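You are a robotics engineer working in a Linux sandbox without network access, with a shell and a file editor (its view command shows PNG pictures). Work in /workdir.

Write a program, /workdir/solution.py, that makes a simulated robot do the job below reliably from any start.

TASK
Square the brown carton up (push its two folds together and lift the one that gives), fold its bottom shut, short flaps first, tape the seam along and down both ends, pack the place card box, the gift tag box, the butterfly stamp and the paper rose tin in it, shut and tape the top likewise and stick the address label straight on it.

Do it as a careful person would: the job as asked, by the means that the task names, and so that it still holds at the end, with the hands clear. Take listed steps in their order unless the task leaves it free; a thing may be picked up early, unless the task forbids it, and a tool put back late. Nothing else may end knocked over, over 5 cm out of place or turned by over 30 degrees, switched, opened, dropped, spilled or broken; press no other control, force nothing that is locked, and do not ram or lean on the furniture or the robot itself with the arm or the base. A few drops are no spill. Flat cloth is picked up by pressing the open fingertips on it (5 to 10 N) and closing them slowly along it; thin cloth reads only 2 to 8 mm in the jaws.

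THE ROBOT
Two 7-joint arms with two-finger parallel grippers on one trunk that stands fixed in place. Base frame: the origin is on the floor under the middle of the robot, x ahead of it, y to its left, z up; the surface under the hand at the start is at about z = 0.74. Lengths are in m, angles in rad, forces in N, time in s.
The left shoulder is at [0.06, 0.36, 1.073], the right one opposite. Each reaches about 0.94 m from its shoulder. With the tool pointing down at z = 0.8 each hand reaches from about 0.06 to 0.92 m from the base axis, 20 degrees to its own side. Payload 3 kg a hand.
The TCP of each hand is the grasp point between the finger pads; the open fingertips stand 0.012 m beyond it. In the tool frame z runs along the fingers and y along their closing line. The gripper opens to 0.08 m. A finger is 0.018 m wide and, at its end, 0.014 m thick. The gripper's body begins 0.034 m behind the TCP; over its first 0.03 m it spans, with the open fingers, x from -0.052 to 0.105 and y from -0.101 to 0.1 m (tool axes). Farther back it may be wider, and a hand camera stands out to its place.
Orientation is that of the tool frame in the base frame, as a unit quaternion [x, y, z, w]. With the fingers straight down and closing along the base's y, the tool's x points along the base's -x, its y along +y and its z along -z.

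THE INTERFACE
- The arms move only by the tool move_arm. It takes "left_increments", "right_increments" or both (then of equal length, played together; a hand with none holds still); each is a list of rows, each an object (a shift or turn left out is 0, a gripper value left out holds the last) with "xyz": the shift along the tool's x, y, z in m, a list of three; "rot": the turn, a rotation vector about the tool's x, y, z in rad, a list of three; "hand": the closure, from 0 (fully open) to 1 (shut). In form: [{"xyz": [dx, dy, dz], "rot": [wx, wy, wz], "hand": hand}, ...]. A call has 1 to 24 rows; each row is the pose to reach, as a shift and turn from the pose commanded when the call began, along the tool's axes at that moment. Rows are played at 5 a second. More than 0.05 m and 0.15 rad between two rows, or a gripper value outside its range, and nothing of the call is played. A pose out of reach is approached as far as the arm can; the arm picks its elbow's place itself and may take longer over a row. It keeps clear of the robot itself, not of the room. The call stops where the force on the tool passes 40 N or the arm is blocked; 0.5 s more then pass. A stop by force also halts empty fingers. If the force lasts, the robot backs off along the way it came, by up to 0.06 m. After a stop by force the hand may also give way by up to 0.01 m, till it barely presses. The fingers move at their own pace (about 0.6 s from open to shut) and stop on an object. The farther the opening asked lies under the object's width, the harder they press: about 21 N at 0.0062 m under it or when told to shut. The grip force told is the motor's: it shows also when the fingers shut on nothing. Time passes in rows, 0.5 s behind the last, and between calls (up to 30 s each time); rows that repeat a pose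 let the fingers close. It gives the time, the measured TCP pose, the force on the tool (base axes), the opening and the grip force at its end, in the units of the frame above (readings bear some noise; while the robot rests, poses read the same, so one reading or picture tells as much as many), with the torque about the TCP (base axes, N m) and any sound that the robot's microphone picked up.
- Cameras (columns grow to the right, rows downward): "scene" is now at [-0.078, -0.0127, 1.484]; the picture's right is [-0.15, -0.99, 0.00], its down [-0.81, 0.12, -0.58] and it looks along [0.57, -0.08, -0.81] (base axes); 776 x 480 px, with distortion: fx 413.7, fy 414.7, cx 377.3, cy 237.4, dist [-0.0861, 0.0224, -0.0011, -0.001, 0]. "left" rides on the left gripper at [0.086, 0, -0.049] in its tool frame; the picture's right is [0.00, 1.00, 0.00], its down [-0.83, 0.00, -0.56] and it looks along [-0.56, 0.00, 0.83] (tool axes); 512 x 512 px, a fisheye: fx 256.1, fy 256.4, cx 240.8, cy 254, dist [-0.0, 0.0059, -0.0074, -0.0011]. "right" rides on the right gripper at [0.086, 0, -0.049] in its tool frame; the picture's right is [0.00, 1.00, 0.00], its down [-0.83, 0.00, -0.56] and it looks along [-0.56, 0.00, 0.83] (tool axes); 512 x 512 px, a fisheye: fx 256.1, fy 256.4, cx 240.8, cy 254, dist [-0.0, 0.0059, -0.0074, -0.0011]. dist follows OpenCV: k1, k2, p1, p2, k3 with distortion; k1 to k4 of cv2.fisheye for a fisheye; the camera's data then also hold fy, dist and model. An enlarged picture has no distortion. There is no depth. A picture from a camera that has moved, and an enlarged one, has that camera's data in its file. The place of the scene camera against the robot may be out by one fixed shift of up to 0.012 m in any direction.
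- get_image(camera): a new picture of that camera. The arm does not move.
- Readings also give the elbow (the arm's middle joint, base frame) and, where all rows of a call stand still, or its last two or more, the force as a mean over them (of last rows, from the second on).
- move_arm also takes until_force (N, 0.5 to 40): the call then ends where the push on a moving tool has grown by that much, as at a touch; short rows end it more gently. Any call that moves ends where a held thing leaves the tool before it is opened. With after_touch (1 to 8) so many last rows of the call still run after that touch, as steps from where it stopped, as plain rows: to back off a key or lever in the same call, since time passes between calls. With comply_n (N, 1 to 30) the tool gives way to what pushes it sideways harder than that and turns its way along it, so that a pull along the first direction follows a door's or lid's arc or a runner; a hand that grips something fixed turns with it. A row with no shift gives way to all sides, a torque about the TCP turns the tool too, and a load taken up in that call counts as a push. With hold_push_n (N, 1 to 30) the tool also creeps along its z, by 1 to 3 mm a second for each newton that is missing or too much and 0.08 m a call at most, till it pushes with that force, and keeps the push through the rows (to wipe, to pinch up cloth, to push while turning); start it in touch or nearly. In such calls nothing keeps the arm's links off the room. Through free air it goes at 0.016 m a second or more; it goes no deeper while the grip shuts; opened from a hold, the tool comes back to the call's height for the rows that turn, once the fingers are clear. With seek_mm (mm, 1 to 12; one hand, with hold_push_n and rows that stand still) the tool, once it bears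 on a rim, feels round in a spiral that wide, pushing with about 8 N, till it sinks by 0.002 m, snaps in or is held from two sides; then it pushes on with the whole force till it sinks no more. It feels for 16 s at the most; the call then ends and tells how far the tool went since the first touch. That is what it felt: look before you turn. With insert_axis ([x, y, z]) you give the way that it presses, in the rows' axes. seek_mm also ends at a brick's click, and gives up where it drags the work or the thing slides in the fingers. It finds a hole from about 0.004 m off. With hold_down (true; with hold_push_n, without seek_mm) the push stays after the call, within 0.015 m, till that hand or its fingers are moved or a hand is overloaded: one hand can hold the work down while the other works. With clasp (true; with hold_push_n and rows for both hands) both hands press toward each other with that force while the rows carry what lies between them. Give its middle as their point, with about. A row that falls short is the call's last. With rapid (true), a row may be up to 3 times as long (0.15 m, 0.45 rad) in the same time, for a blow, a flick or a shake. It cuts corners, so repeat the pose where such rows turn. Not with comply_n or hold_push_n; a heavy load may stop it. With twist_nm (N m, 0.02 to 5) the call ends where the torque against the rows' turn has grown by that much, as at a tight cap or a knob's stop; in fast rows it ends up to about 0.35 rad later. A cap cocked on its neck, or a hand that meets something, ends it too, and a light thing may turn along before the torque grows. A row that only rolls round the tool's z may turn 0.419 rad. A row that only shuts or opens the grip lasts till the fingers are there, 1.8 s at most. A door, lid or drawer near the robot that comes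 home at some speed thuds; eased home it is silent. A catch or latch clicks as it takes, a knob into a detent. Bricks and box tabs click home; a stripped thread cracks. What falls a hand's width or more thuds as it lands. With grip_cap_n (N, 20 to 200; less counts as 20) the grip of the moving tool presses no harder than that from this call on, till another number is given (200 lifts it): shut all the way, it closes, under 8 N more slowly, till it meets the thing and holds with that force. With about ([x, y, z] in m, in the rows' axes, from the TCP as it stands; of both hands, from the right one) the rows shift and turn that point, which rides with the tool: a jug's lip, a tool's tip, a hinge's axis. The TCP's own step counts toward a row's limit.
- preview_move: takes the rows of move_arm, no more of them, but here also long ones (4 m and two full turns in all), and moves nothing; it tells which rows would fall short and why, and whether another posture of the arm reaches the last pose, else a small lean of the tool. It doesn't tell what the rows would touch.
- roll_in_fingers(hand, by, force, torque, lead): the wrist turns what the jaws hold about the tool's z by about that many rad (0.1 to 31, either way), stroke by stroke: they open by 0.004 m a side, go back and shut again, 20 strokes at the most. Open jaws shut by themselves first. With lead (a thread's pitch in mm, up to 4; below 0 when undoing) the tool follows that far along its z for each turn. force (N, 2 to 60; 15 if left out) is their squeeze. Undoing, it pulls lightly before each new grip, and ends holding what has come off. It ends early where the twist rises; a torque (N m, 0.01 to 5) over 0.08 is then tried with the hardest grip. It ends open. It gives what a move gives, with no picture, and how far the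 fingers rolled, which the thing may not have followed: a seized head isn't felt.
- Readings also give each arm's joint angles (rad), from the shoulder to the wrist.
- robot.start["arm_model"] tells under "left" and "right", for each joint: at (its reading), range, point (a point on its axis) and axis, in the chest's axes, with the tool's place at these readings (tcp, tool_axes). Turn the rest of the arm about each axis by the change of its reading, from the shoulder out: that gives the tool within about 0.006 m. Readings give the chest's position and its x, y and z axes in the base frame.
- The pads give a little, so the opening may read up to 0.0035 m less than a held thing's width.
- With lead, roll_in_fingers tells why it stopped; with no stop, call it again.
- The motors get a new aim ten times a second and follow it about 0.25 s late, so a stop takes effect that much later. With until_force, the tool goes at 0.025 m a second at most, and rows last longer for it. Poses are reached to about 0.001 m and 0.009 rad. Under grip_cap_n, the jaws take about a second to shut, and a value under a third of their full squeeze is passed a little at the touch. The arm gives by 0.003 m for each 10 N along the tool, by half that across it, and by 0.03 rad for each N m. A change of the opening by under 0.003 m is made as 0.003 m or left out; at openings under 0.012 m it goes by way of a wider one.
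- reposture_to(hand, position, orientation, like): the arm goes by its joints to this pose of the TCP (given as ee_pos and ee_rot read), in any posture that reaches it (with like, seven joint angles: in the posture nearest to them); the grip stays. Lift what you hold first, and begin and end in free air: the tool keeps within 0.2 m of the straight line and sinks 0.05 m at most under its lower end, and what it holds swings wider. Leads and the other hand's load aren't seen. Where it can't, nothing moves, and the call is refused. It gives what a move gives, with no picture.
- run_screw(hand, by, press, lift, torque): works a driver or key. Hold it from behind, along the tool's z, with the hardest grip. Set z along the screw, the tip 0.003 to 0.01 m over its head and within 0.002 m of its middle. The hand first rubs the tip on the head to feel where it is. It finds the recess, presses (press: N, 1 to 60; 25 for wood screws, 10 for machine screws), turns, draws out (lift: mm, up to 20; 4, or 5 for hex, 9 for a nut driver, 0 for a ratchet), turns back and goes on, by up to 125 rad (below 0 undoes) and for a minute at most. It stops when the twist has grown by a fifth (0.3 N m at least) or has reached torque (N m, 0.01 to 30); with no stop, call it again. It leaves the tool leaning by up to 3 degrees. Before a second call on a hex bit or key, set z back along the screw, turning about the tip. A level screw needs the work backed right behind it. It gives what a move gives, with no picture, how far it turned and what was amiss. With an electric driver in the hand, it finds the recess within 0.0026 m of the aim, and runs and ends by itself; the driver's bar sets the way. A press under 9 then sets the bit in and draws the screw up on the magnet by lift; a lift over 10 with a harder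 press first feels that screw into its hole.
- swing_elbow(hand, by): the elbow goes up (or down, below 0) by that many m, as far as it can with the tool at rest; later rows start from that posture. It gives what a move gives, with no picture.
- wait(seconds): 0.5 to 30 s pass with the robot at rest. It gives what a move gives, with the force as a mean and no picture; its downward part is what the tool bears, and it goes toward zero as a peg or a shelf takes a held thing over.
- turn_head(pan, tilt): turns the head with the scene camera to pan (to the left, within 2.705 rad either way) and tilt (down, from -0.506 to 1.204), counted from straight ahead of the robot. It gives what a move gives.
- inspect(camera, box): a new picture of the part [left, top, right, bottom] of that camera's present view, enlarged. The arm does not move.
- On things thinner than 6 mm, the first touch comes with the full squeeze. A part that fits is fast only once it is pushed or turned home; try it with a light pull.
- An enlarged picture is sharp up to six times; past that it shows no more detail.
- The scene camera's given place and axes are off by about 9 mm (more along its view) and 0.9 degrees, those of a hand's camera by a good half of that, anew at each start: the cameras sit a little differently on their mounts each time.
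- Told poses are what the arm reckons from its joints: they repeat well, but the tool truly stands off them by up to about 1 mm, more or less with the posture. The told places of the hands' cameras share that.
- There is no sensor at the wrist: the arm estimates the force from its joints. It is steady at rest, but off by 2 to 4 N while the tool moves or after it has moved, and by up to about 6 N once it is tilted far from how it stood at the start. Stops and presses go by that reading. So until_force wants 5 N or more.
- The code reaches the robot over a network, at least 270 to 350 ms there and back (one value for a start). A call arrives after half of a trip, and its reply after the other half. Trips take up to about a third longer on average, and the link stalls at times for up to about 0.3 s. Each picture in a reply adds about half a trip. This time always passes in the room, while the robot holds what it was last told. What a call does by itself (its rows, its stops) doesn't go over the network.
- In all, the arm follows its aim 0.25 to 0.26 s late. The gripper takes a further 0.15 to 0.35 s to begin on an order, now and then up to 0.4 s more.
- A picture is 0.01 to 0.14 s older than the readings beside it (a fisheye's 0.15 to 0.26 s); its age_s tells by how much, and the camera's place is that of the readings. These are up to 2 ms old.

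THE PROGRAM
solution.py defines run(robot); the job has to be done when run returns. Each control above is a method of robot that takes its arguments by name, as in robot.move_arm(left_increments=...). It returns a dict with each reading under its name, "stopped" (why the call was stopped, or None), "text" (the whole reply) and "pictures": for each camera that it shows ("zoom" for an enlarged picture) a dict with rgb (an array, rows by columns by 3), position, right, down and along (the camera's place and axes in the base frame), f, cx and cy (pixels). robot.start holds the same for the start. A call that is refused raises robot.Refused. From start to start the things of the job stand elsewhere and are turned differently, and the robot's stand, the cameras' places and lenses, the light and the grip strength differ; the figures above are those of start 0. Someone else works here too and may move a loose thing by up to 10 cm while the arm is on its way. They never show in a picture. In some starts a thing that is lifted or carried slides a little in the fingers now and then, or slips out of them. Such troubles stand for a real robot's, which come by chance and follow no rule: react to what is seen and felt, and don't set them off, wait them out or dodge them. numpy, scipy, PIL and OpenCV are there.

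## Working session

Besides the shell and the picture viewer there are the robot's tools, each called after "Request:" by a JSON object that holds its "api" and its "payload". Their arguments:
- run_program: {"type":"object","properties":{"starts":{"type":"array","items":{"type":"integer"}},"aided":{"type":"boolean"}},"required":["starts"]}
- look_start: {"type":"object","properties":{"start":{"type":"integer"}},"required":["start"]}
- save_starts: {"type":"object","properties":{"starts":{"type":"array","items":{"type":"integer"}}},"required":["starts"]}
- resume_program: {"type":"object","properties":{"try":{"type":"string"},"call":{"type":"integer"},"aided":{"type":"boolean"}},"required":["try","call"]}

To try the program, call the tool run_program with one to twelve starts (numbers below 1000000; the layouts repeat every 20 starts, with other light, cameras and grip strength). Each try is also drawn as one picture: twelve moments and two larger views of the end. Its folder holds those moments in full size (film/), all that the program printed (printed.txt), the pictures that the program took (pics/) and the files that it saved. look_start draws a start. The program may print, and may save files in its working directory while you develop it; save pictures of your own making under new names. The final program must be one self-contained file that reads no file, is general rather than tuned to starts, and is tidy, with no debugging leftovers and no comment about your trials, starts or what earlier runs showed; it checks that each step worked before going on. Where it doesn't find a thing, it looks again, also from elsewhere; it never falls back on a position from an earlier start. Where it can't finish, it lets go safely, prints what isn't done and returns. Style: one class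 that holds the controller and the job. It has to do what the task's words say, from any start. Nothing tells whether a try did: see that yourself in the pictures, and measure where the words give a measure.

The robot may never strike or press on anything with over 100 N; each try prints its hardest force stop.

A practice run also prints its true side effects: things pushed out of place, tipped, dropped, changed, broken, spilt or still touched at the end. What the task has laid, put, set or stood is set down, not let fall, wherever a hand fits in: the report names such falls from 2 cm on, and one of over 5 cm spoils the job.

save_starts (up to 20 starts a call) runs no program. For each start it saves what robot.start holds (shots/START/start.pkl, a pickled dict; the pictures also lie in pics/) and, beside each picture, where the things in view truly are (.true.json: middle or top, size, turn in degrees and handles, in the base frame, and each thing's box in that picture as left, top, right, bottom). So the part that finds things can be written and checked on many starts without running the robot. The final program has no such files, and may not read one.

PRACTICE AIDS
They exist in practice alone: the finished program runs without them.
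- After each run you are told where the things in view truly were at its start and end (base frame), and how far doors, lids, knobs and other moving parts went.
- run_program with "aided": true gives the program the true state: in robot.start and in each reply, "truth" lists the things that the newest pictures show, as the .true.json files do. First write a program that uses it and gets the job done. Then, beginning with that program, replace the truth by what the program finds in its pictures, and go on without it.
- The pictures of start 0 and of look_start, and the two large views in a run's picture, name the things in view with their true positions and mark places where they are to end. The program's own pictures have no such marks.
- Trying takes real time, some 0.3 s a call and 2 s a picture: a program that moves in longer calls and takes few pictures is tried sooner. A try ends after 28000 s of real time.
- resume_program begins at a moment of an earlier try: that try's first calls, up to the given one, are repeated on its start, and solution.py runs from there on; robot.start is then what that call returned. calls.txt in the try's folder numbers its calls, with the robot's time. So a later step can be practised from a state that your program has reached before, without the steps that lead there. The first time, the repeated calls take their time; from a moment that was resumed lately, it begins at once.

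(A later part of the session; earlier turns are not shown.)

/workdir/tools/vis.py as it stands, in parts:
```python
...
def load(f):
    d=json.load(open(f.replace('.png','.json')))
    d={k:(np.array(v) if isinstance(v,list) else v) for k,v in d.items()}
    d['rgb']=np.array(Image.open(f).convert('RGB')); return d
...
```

View /tmp/a.png

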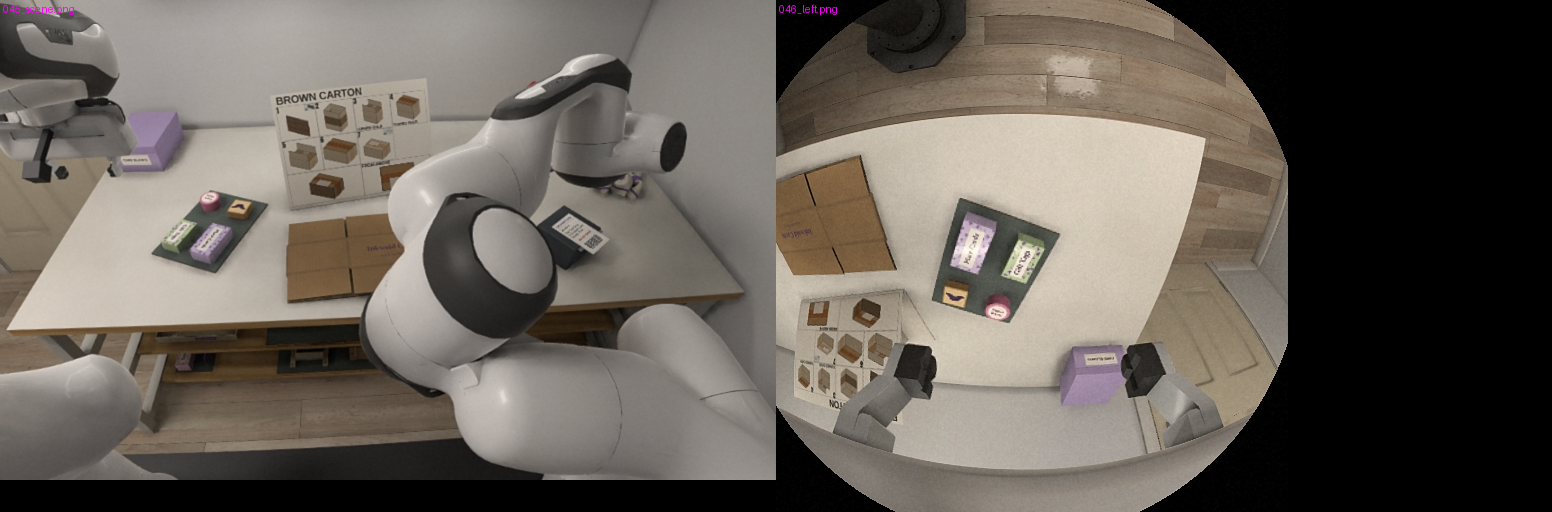

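```bash
cd /workdir && ls && ls dev tools runs && cat dev/base.py
```

```text
dev
pics
runs
shots
solution.py
start0
tools
dev:
base.py
e1.py
e2.py
e3.py
e4.py
e5.py
e6.py

runs:
002_start0
003_start0
004_start7
005_start7
006_start7
007_start7
008_start7
009_start7
010_start7
011_start3
012_start3
013_start3
014_start3

tools:
kin.py
mont.py
vis.py
import numpy as np, json, pickle, cv2
from scipy.spatial.transform import Rotation as Rot, Slerp
np.set_printoptions(precision=4, suppress=True, linewidth=200)
X,Y,Z=np.eye(3)
def unit(v):
    v=np.asarray(v,float); return v/np.linalg.norm(v)
def frame(z,x=None,y=None):
    z=unit(z)
    if x is not None:
        x=np.asarray(x,float); x=unit(x-z*(x@z)); y=np.cross(z,x)
    else:
        y=np.asarray(y,float); y=unit(y-z*(y@z)); x=np.cross(y,z)
    return Rot.from_matrix(np.c_[x,y,z])
def turn(axis,deg): return Rot.from_rotvec(unit(axis)*np.radians(deg))
DOWN=Rot.from_quat([0,1,0,0])
class Base:
    def __init__(s,robot):
        s.robot=robot; s.r=robot.start; s.cmd={}; s.T={}
        for h in ('left','right'): s.cmd[h]=s.pose(h)
        s.note(robot.start)
    def note(s,r):
        s.r={**s.r,**r}
        for t in r.get('truth') or []: s.T[t['name']]=t
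        return r
    def pose(s,h): return np.array(s.r[h+'_ee_pos']),Rot.from_quat(s.r[h+'_ee_rot'])
    def force(s,h): return np.array(s.r[h+'_force'])
    def sync(s,*hs):
        for h in hs or ('left','right'): s.cmd[h]=s.pose(h)
    def path(s,left=None,right=None,step=0.045,rstep=0.14,hand=None,settle=0,**kw):
        """left/right: lists of (p,R) waypoints, equal length when both are given"""
        W={h:w for h,w in (('left',left),('right',right)) if w is not None}
        rows={h:[] for h in W}; cur={h:s.cmd[h] for h in W}
        for i in range(len(next(iter(W.values())))):
            n=1
            for h in W:
                p,R=W[h][i]; n=max(n,int(np.ceil(np.linalg.norm(np.array(p)-cur[h][0])/step-1e-6)),int(np.ceil((cur[h][1].inv()*R).magnitude()/rstep-1e-6)))
            for h in W:
                p,R=W[h][i]; p=np.array(p,float); p0,R0=cur[h]; rv=(R0.inv()*R).as_rotvec()
                rows[h]+=[(p0+(p-p0)*k/n,R0*Rot.from_rotvec(rv*k/n)) for k in range(1,n+1)]
                cur[h]=(p,R)
        for h in W: rows[h]+=[rows[h][-1]]*settle
        N=len(next(iter(rows.values())))
        for a in range(0,N,24):
            args={}
            for h in W:
                p0,R0=s.cmd[h]; L=[]
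                for p,R in rows[h][a:a+24]:
                    d={'xyz':[float(v) for v in R0.inv().apply(p-p0)],'rot':[float(v) for v in (R0.inv()*R).as_rotvec()]}
                    if hand is not None:
                        g=hand.get(h) if isinstance(hand,dict) else hand
                        if g is not None: d['hand']=float(g)
                    L.append(d)
                args[h+'_increments']=L
            s.note(s.robot.move_arm(**args,**kw))
            for h in W: s.cmd[h]=rows[h][a:a+24][-1]
            head=s.r['text'].split('time_s')[0].strip()
            if head and not s.r['stopped']: print('   >>',head[:400])
            if s.r['stopped'] or 'hold_push_n' in kw or 'comply_n' in kw:
                s.sync(*W)
                if s.r['stopped']: print('   STOP',s.r['stopped']); return False
            for h in W:
                p,R=s.pose(h); e=np.linalg.norm(p-s.cmd[h][0]); a_=(R.inv()*s.cmd[h][1]).magnitude()
                if e>0.012 or a_>0.08:
                    print('   OFF',h,round(e,4),round(a_,3),s.r[h+'_joint angles']); s.sync(h); return False
        return True
    def go(s,h,p=None,R=None,**kw):
        return s.path(**{h:[(s.cmd[h][0] if p is None else p,s.cmd[h][1] if R is None else R)]},**kw)
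    def by(s,h,d,**kw): return s.go(h,s.cmd[h][0]+np.array(d),**kw)
    def grip(s,h,v,**kw): return s.go(h,hand=v,**kw)
    def show(s,tag='',hs=('left','right')):
        for h in hs:
            print(tag,h[0],'t',s.r['time_s'],'p',np.array(s.r[h+'_ee_pos']),'e',np.round((s.pose(h)[0]-s.cmd[h][0])*1e3,1),'F',s.r[h+'_force'],'gap',s.r[h+'_finger_gap'],'q',np.round(s.r[h+'_joint angles'],2))
    def snap(s,cam='scene'):
        return s.note(s.robot.get_image(camera=cam))['pictures'][cam]
    def zoom(s,cam,box):
        return s.note(s.robot.inspect(camera=cam,box=[int(b) for b in box]))['pictures']['zoom']
    def cam_pose(s,eye,at,up):
        """tool pose that puts the hand camera at eye, looking at at; picture's down is along up"""
        a=unit(np.array(at)-np.array(eye)); d=np.array(up,float); d=unit(d-a*(d@a)); r=np.cross(d,a)
        C=np.c_[[0,1,0],[-0.8266,0,-0.5628],[-0.5628,0,0.8266]]
        R=Rot.from_matrix(np.c_[r,d,a]@C.T)
        return np.array(eye)-R.apply([0.0865,0,-0.0485]),R
    def carton(s,tag=''):
        out=[]
        for t in s.r.get('truth') or []:
            if t['name']=='brown carton': out.append(f"C {t['centre']} yaw {t['yaw']} tilt {t['tilt']}")
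            elif t['name'].startswith('brown carton') and 'now' in t: out.append(''.join(w[0] for w in t['name'].split()[2:])+' %g'%t['now'])
        print(tag,'t',s.r['time_s'],' | '.join(sorted(out)))
```

```bash
cd /workdir && cat dev/e3.py && cat dev/e5.py && cat dev/e6.py && cat tools/vis.py tools/kin.py tools/mont.py
```

```text
def run(robot):
    s=Base(robot)
    E=np.array([0.0088,0,0.0123])
    cx=0.51; yl=0.18; yr=-0.19
    def L(y,z,t=8):
        Rl=turn(X,-t)*frame(-Z,x=-Y); return (np.array([cx,y,z])-Rl.apply(E),Rl)
    def R(y,z,t=8):
        Rr=turn(X,t)*frame(-Z,x=Y); return (np.array([cx,y,z])-Rr.apply(E),Rr)
    s.path(left=[([cx,0.3,1.0],L(0,0)[1]),L(yl+0.01,0.8)],right=[([cx,-0.3,1.05],DOWN),R(yr-0.008,0.9)],hand={'left':0.4,'right':0.4})
    zl,zr=0.743,0.7485
    s.path(left=[L(yl+0.008,zl)],right=[R(yr-0.008,zr)],step=0.02)
    s.snap()
    def rep(tag): print(tag,'L',(s.pose('left')[0]+s.pose('left')[1].apply(E))[1:],s.force('left'),'R',(s.pose('right')[0]+s.pose('right')[1].apply(E))[1:],s.force('right'),end=''); s.carton()
    def arc(a,d=0,t=8,out=0):
        A=np.radians(a); return R(-0.04-(0.15+out)*np.cos(A)+d,0.743+(0.15+out)*np.sin(A),t)
    s.path(left=[L(yl-0.01,zl)],right=[R(yr+0.01,zr)],step=0.005); rep('push')
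    s.path(left=[L(yl-d,zl) for d in (0.01,0.007,0.004,0.002)],right=[arc(a,d) for a,d in ((6,0.01),(12,0.007),(20,0.004),(30,0.002))],step=0.005); rep(30)
    def wall(a,r,t):
        A=np.radians(a); return L(yl-r*np.cos(A)+0.003*np.sin(A),0.743+r*np.sin(A)+0.003*np.cos(A),t)
    s.path(left=[L(yl,0.7445,12)],right=[arc(40,0.001)],step=0.01); rep(40)
    s.go('right',*arc(30,0),step=0.005); rep('back30')
    s.go('right',*arc(15,0),step=0.005); rep('back15')
    s.path(right=[arc(25),arc(35),arc(45)],step=0.01); rep(45)
    s.path(left=[wall(45,0.015,35),wall(45,0.04,62)],right=[arc(45),arc(45,-0.003,15)],step=0.01); rep('lift')
    for a in (60,75,90,100):
        s.path(left=[wall(a,0.04,65)],right=[arc(a,-0.003,15+(a-45)/2,-0.002)],step=0.01); rep(a)
    for a in (90,80,70,60,50):
        s.path(left=[wall(100,0.04,65)],right=[arc(a,-0.003,40,-0.01)],step=0.01); rep(a)
    s.note(robot.wait(seconds=5)); rep('wait')
    s.note(robot.wait(seconds=20)); rep('wait')
    s.snap()
def run(robot):
    s=Base(robot)
    H=np.array([0.564,-0.354,0.769]); ag=0.045; cg=0.008; B=np.radians(25)
    def gun(tag):
        for t in s.r['truth']:
            if 'tape' in t['name']: print(tag,t['name'],t.get('centre'),t.get('yaw'),t.get('tilt'),t.get('handles'))
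    def tool(h,a,b):
        c=np.cross(a,b); return h+ag*a+cg*c, frame(a*np.sin(B)-c*np.cos(B),x=a*np.cos(B)+c*np.sin(B))
    p,R=tool(H,X,Y)
    s.go('right',[0.55,-0.35,1.05],DOWN)
    s.go('right',p+[0,0,0.2],turn(Z,90)*DOWN,hand=0.4)
    s.go('right',p+[0,0,0.2],turn(Z,175)*DOWN); s.show(hs=['right'])
    s.go('right',p+[0,0,0.06],R); s.go('right',p,R,step=0.01); s.show(hs=['right'])
    s.grip('right',1,settle=3); print(s.r['right_gripper_force'],s.r['right_finger_gap'])
    s.snap(); gun('gripped')
    s.by('right',[0,0,0.15],step=0.02); gun('lifted')
    s.snap('right')
    m=np.array([np.cos(np.radians(115)),np.sin(np.radians(115)),0])
    def G(p,lean):
        t=np.radians(lean); a=-Z*np.cos(t)-m*np.sin(t); b=-m*np.cos(t)+Z*np.sin(t)
        return tool(p-0.2357*a+0.0314*b,a,b)
    P0=np.array([0.64,-0.16,0.752+0.011])
    s.path(right=[G(P0+[0,0,0.1],25)]); s.show(hs=['right']); s.snap(); gun('up')
    s.path(right=[G(P0+[0,0,0.006],25)],step=0.02)
    def rep(tag):
        r=s.note(robot.wait(seconds=0.5)); print(tag,'F',r['right_force'],r['right_ft_torque'],'e',np.round((s.pose('right')[0]-s.cmd['right'][0])*1e3,1),r['right_finger_gap'],r['text'].split('time_s')[0],r['text'].split('head pan')[1][24:],end=''); gun(''); 
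    rep('above')
    for dz in (0.003,0,-0.002,-0.004):
        s.path(right=[G(P0+[0,0,dz],25)]); rep(dz)
    P0[2]-=0.003
    for d in (0.005,0.01,0.02,0.04,0.08,0.12):
        s.path(right=[G(P0+m*d,25)],step=0.005); rep(d)
    s.carton()
    P1=P0+m*0.12
    s.go('left',*s.cam_pose(P1+[0.05,0.2,0.16],P1-m*0.03,Z)) if 0 else None
    s.zoom('scene',[330,150,530,300])
    for dz in (0.01,0.03):
        s.path(right=[G(P1+[0,0,dz]+m*dz*0.5,25)],step=0.005); rep(dz)
    s.zoom('scene',[330,150,530,300])
    P2=P1+[0,0,0.03]+m*0.015
    for lean in (15,5,-5,-15,-25,-35):
        s.path(right=[G(P2,lean)],rstep=0.04); rep(lean)
    s.zoom('scene',[330,150,530,300]); s.carton()
    s.by('right',[0,0,0.06],step=0.005); rep('up'); s.zoom('scene',[330,150,530,300]); s.carton()
    print([t['name'] for t in s.r['truth']])
def run(robot):
    s=Base(robot)
    ag=0.046; cg=0.0148; B=np.radians(28.8)
    def tool(h,a,b):
        c=np.cross(a,b); return h+ag*a+cg*c, frame(a*np.sin(B)-c*np.cos(B),x=a*np.cos(B)+c*np.sin(B))
    m=np.array([np.cos(np.radians(120)),np.sin(np.radians(120)),0])
    def G(p,lean):
        t=np.radians(lean); a=-Z*np.cos(t)-m*np.sin(t); b=-m*np.cos(t)+Z*np.sin(t)
        return tool(p-0.2357*a+0.0314*b,a,b)
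    def rep(tag):
        r=s.r; print(tag,'F',r['right_force'],'e',np.round((s.pose('right')[0]-s.cmd['right'][0])*1e3,1),r['text'].split('head pan')[1][24:-30])
    s.go('left',[0.5,0.45,1.1],DOWN)
    s.path(right=[G(np.array([0.635,-0.04,0.86]),15)])
    for P0,lean in (([0.635,-0.07,0.763],45),([0.635,-0.07,0.763],0),([0.635,-0.07,0.763],-20),([0.62,0.06,0.761],25),([0.70,-0.33,0.751],30)):
        P0=np.array(P0)
        s.path(right=[G(P0+[0,0,0.04],lean),G(P0+[0,0,0.003],lean)],step=0.03); rep('above')
        s.path(right=[G(P0+[0,0,-0.005],lean)],step=0.002,settle=4); rep('press')
        s.path(right=[G(P0+m*0.05+[0,0,-0.005],lean)],step=0.005); rep('roll')
        s.path(right=[G(P0+m*0.06+[0,0,0.05],lean)],step=0.01); rep('up')
    s.by('right',[0,-0.15,0.1]); s.snap('scene'); s.snap('left')
import numpy as np, json, cv2
from PIL import Image
def load(f):
    d=json.load(open(f.replace('.png','.json')))
    d={k:(np.array(v) if isinstance(v,list) else v) for k,v in d.items()}
    d['rgb']=np.array(Image.open(f).convert('RGB')); return d
def project(c,P):
    P=np.asarray(P,float)-c['position']; x,y,z=P@c['right'],P@c['down'],P@c['along']
    z=np.maximum(z,1e-6); x=x/z; y=y/z; k=c.get('dist')
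    if c.get('model')=='fisheye':
        r=np.hypot(x,y)+1e-12; t=np.arctan(r); g=t*(1+k[0]*t**2+k[1]*t**4+k[2]*t**6+k[3]*t**8)/r; x=x*g; y=y*g
    elif k is not None:
        r2=x*x+y*y; g=1+k[0]*r2+k[1]*r2**2+k[4]*r2**3
        x,y=x*g+2*k[2]*x*y+k[3]*(r2+2*x*x),y*g+k[2]*(r2+2*y*y)+2*k[3]*x*y
    return np.stack([c['cx']+c['f']*x,c['cy']+c.get('fy',c['f'])*y],-1)
def ray(c,u,v):
    p=np.array([[[(u-c['cx'])/c['f'],(v-c['cy'])/c.get('fy',c['f'])]]],float)
    if c.get('model')=='fisheye': p=cv2.fisheye.undistortPoints(p,np.eye(3),c['dist'])
    elif c.get('dist') is not None: p=cv2.undistortPoints(p,np.eye(3),c['dist'])
    x,y=p[0,0]; d=c['along']+x*c['right']+y*c['down']; return d/np.linalg.norm(d)
def onz(c,u,v,z):
    d=ray(c,u,v); return c['position']+d*(z-c['position'][2])/d[2]
def tri(obs):
    A=np.zeros((3,3)); b=np.zeros(3)
    for c,u,v in obs:
        d=ray(c,u,v); M=np.eye(3)-np.outer(d,d); A+=M; b+=M@c['position']
    return np.linalg.solve(A,b)
def rect(c,o,ex,ey,w,h,res):
    """image with pixel (i,j) at o+ex*i*res+ey*j*res"""
    I,J=np.meshgrid(np.arange(int(w/res)),np.arange(int(h/res)))
    P=np.array(o)+I[...,None]*res*np.array(ex)+J[...,None]*res*np.array(ey)
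    uv=project(c,P).astype(np.float32)
    return cv2.remap(c['rgb'],uv[...,0],uv[...,1],cv2.INTER_LINEAR)
import numpy as np, pickle
from scipy.spatial.transform import Rotation as Rot
AM=pickle.load(open('/workdir/shots/0/start.pkl','rb'))['arm_model']
CH=np.array([0,0,1.073])
def rod(a,t):
    K=np.array([[0,-a[2],a[1]],[a[2],0,-a[0]],[-a[1],a[0],0]]); return np.eye(3)+np.sin(t)*K+(1-np.cos(t))*K@K
class Arm:
    def __init__(s,h):
        m=AM[h]; s.q0=np.array(m['at']); s.lim=np.array(m['range']); s.P=np.array(m['point'])+CH
        s.A=np.array(m['axis']); s.A/=np.linalg.norm(s.A,axis=1)[:,None]; s.tcp=np.array(m['tcp'])+CH; s.R0=Rot.from_matrix(np.array(m['tool_axes']).T).as_matrix()
    def fk(s,q):
        R=np.eye(3); t=np.zeros(3); P=[];A=[]
        for i in range(7):
            P.append(R@s.P[i]+t); A.append(R@s.A[i]); Ri=rod(s.A[i],q[i]-s.q0[i])
            t=t+R@(s.P[i]-Ri@s.P[i]); R=R@Ri
        return R@s.tcp+t,R@s.R0,np.array(P),np.array(A)
    def ik(s,p,R,q,it=60,null=0.1,margin=0.03):
        q=np.array(q,float); Rm=R.as_matrix(); mid=s.lim.mean(1); half=(s.lim[:,1]-s.lim[:,0])/2
        for k in range(it):
            pc,Rc,P,A=s.fk(q); e=np.r_[p-pc,0.3*Rot.from_matrix(Rm@Rc.T).as_rotvec()]
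            J=np.r_[np.cross(A,pc-P).T,0.3*A.T]; Ji=J.T@np.linalg.inv(J@J.T+1e-4*np.eye(6))
            u=(q-mid)/half; g=-u**5*half
            dq=Ji@e+(null if k<it-8 else 0)*(np.eye(7)-Ji@J)@g
            n=np.abs(dq).max(); dq*=min(1,0.3/max(n,1e-9))
            q=np.clip(q+dq,s.lim[:,0]+margin,s.lim[:,1]-margin)
            if n<1e-4: break
        pc,Rc,P,A=s.fk(q)
        return q,np.linalg.norm(p-pc)+0.3*Rot.from_matrix(Rm@Rc.T).magnitude()
    def margin(s,q): return np.minimum(q-s.lim[:,0],s.lim[:,1]-q)
ARM={h:Arm(h) for h in ('left','right')}
if __name__=='__main__':
    np.set_printoptions(precision=4,suppress=True)
    print(ARM['right'].fk([-0.819,-1.213,1.482,2.763,2.852,0.855,0.49])[0],'vs 0.5069 -0.1578 1.0281')
    print(ARM['left'].fk([-0.54,0.52,0.8,2.67,-1.79,0.4,1.93])[0],'vs 0.3645 0.1797 0.7593')
    for h in ARM:
        p,R,P,A=ARM[h].fk(np.zeros(7)); print(h,p,R,P,A,sep='\n')
import sys
from PIL import Image, ImageDraw
# usage: mont.py out cols scale files...
out=sys.argv[1]; cols=int(sys.argv[2]); sc=float(sys.argv[3]); fs=sys.argv[4:]
ims=[Image.open(f).convert('RGB') for f in fs]
ims=[i.resize((int(i.width*sc),int(i.height*sc)),Image.LANCZOS) if sc!=1 else i for i in ims]
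w=max(i.width for i in ims); h=max(i.height for i in ims)
rows=(len(ims)+cols-1)//cols
M=Image.new('RGB',(w*cols,h*rows))
for k,(i,f) in enumerate(zip(ims,fs)):
    ImageDraw.Draw(i).text((3,3),f.split('/')[-1],fill=(255,0,255))
    M.paste(i,(w*(k%cols),h*(k//cols)))
M.save(out)
```

```bash
cd /workdir && ls shots/3 shots/3/pics start0/pics; python3 -c "
import json
d=json.load(open('shots/3/pics/000_scene.true.json'))
for t in (d if isinstance(d,list) else d.get('things',d)): print(t)
"; ls pics; nproc; free -g
```

```text
shots/3:
pics
start.pkl

shots/3/pics:
000_left.json
000_left.png
000_left.true.json
000_right.json
000_right.png
000_right.true.json
000_scene.json
000_scene.png
000_scene.true.json

start0/pics:
000_left.json
000_left.png
000_right.json
000_right.png
000_scene.json
000_scene.png
{'name': 'brown carton', 'centre': [0.606, 0.066, 0.742], 'size': [0.22, 0.101, 0.004], 'yaw': -86.0, 'tilt': 0, 'foot_top_z': [0.74, 0.743]}
{'name': 'place card box', 'centre': [0.649, 0.363, 0.762], 'size': [0.055, 0.1, 0.032], 'yaw': 68.0, 'tilt': 0, 'foot_top_z': [0.746, 0.778], 'box': [189, 223, 234, 264]}
{'name': 'brown carton inside', 'top': [0.562, 0.063, 0.818], 'size': [0.208, 0.138], 'yaw': -86.0}
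{'name': 'gift tag box', 'centre': [0.681, 0.451, 0.76], 'size': [0.05, 0.085, 0.028], 'yaw': 68.0, 'tilt': 0, 'foot_top_z': [0.746, 0.774], 'box': [160, 219, 200, 253]}
{'name': 'butterfly stamp', 'centre': [0.771, 0.313, 0.759], 'size': [0.05, 0.05, 0.026], 'yaw': 73.0, 'tilt': 0, 'foot_top_z': [0.746, 0.772], 'box': [228, 200, 253, 220]}
{'name': 'paper rose tin', 'centre': [0.806, 0.401, 0.762], 'size': [0.052, 0.052, 0.032], 'yaw': 68.0, 'tilt': 0, 'foot_top_z': [0.746, 0.778], 'box': [200, 192, 222, 212]}
{'name': 'address label', 'centre': [0.58, -0.53, 0.815], 'size': [0.076, 0.114, 0.0], 'yaw': -54.0, 'tilt': 0, 'foot_top_z': [0.814, 0.816], 'box': [552, 214, 609, 254]}
{'name': 'brown carton back bottom flap', 'centre': [0.528, -0.089, 0.751], 'handles': [[0.501, -0.127, 0.751]], 'moves': 'turns', 'axis': [0.07, -1.0, 0.0], 'pivot': [0.566, -0.087, 0.751], 'now': 0.0, 'shut_open': [90.0, 0.0], 'box': [352, 259, 449, 294]}
{'name': 'brown carton back wall', 'centre': [0.616, -0.083, 0.751], 'moves': 'turns', 'axis': [-1.0, -0.07, 0.0], 'pivot': [0.624, -0.193, 0.749], 'now': 178.0, 'shut_open': [90.0, 0.0], 'box': [347, 229, 442, 269]}
{'name': 'brown carton front bottom flap', 'centre': [0.518, 0.06, 0.742], 'handles': [[0.486, 0.094, 0.742]], 'moves': 'turns', 'axis': [-0.07, 1.0, 0.0], 'pivot': [0.556, 0.063, 0.742], 'now': 0.0, 'shut_open': [90.0, 0.0], 'box': [287, 270, 383, 304]}
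{'name': 'brown carton back top flap', 'centre': [0.705, -0.078, 0.751], 'handles': [[0.735, -0.076, 0.751]], 'moves': 'turns', 'axis': [-0.07, 1.0, 0.0], 'pivot': [0.667, -0.08, 0.751], 'now': 0.0, 'shut_open': [90.0, 0.0], 'box': [346, 210, 431, 237]}
{'name': 'brown carton left bottom flap', 'centre': [0.519, 0.095, 0.748], 'handles': [[0.491, 0.07, 0.749]], 'moves': 'turns', 'axis': [0.07, -1.0, 0.03], 'pivot': [0.557, 0.098, 0.748], 'now': 0.0, 'shut_open': [90.0, 0.0], 'box': [287, 267, 352, 302]}
{'name': 'brown carton left wall', 'centre': [0.604, 0.101, 0.748], 'moves': 'turns', 'axis': [-1.0, -0.07, 0.0], 'pivot': [0.609, 0.026, 0.749], 'now': 2.0, 'shut_open': [90.0, 0.0], 'box': [286, 238, 350, 275]}
{'name': 'red parcel tape gun', 'centre': [0.657, -0.336, 0.769], 'size': [0.307, 0.125, 0.058], 'yaw': 0.0, 'tilt': 0, 'foot_top_z': [0.74, 0.798], 'handles': [[0.564, -0.354, 0.769]], 'box': [462, 181, 520, 278]}
{'name': 'brown carton front top flap', 'centre': [0.695, 0.072, 0.742], 'handles': [[0.725, 0.074, 0.742]], 'moves': 'turns', 'axis': [0.07, -1.0, 0.0], 'pivot': [0.657, 0.069, 0.742], 'now': 0.0, 'shut_open': [90.0, 0.0], 'box': [344, 219, 348, 238]}
{'name': 'brown carton left top flap', 'centre': [0.689, 0.107, 0.748], 'handles': [[0.719, 0.109, 0.748]], 'moves': 'turns', 'axis': [-0.07, 1.0, -0.03], 'pivot': [0.651, 0.104, 0.748], 'now': 0.0, 'shut_open': [90.0, 0.0], 'box': [288, 218, 346, 246]}
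2
               total        used        free      shared  buff/cache   available
Mem:               3           0           3           0           0           3
Swap:              0           0           0
```

View /workdir/start0/pics/000_scene.png

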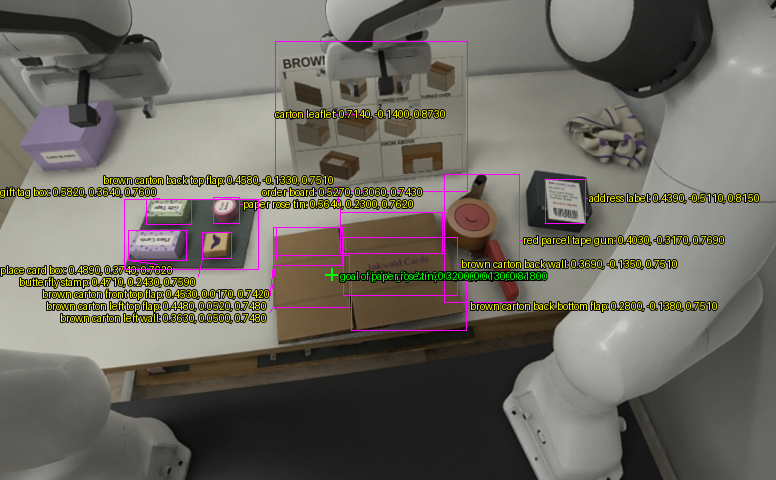

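```bash
cd /workdir && ls pics runs/002_start0/pics runs/003_start0/pics | grep png; ls /tmp/*.png 2>/dev/null
```

```text
000_left.png
000_right.png
000_scene.png
002_zoom.png
003_zoom.png
004_zoom.png
005_zoom.png
006_zoom.png
007_zoom.png
009_zoom.png
010_zoom.png
012_zoom.png
015_zoom.png
000_left.png
000_right.png
000_scene.png
003_zoom.png
006_zoom.png
008_zoom.png
010_zoom.png
013_zoom.png
015_zoom.png
/tmp/a.png
/tmp/b.png
/tmp/m0.png
/tmp/m12.png
/tmp/m18.png
/tmp/m6.png
```

```bash
cd /workdir && python3 tools/mont.py /tmp/a.png 4 0.55 runs/002_start0/pics/*zoom.png runs/003_start0/pics/*zoom.png
```

```text
(no output)
```

View /tmp/a.png

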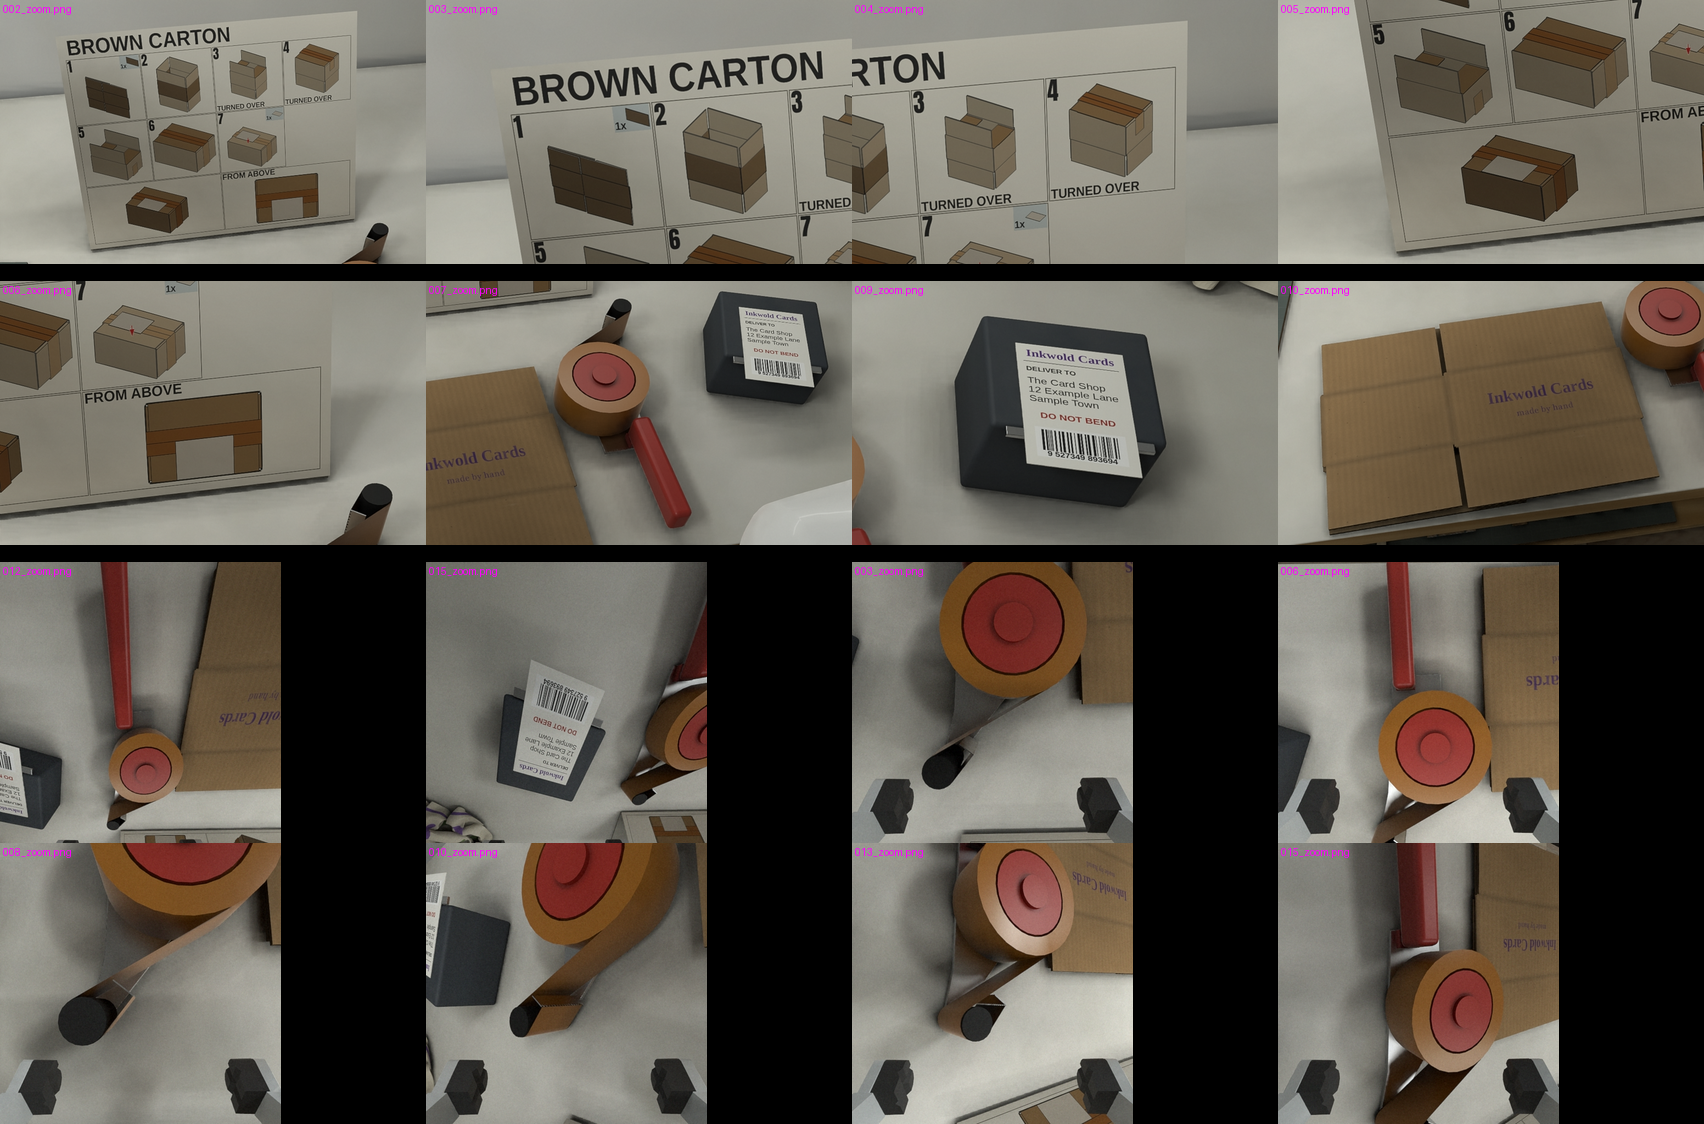

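```bash
cd /workdir && python3 tools/mont.py /tmp/a.png 3 1.1 runs/003_start0/pics/008_zoom.png runs/003_start0/pics/010_zoom.png runs/003_start0/pics/013_zoom.png; python3 tools/mont.py /tmp/b.png 2 1.0 runs/002_start0/pics/004_zoom.png runs/002_start0/pics/005_zoom.png runs/002_start0/pics/006_zoom.png runs/002_start0/pics/007_zoom.png
```

```text
(no output)
```

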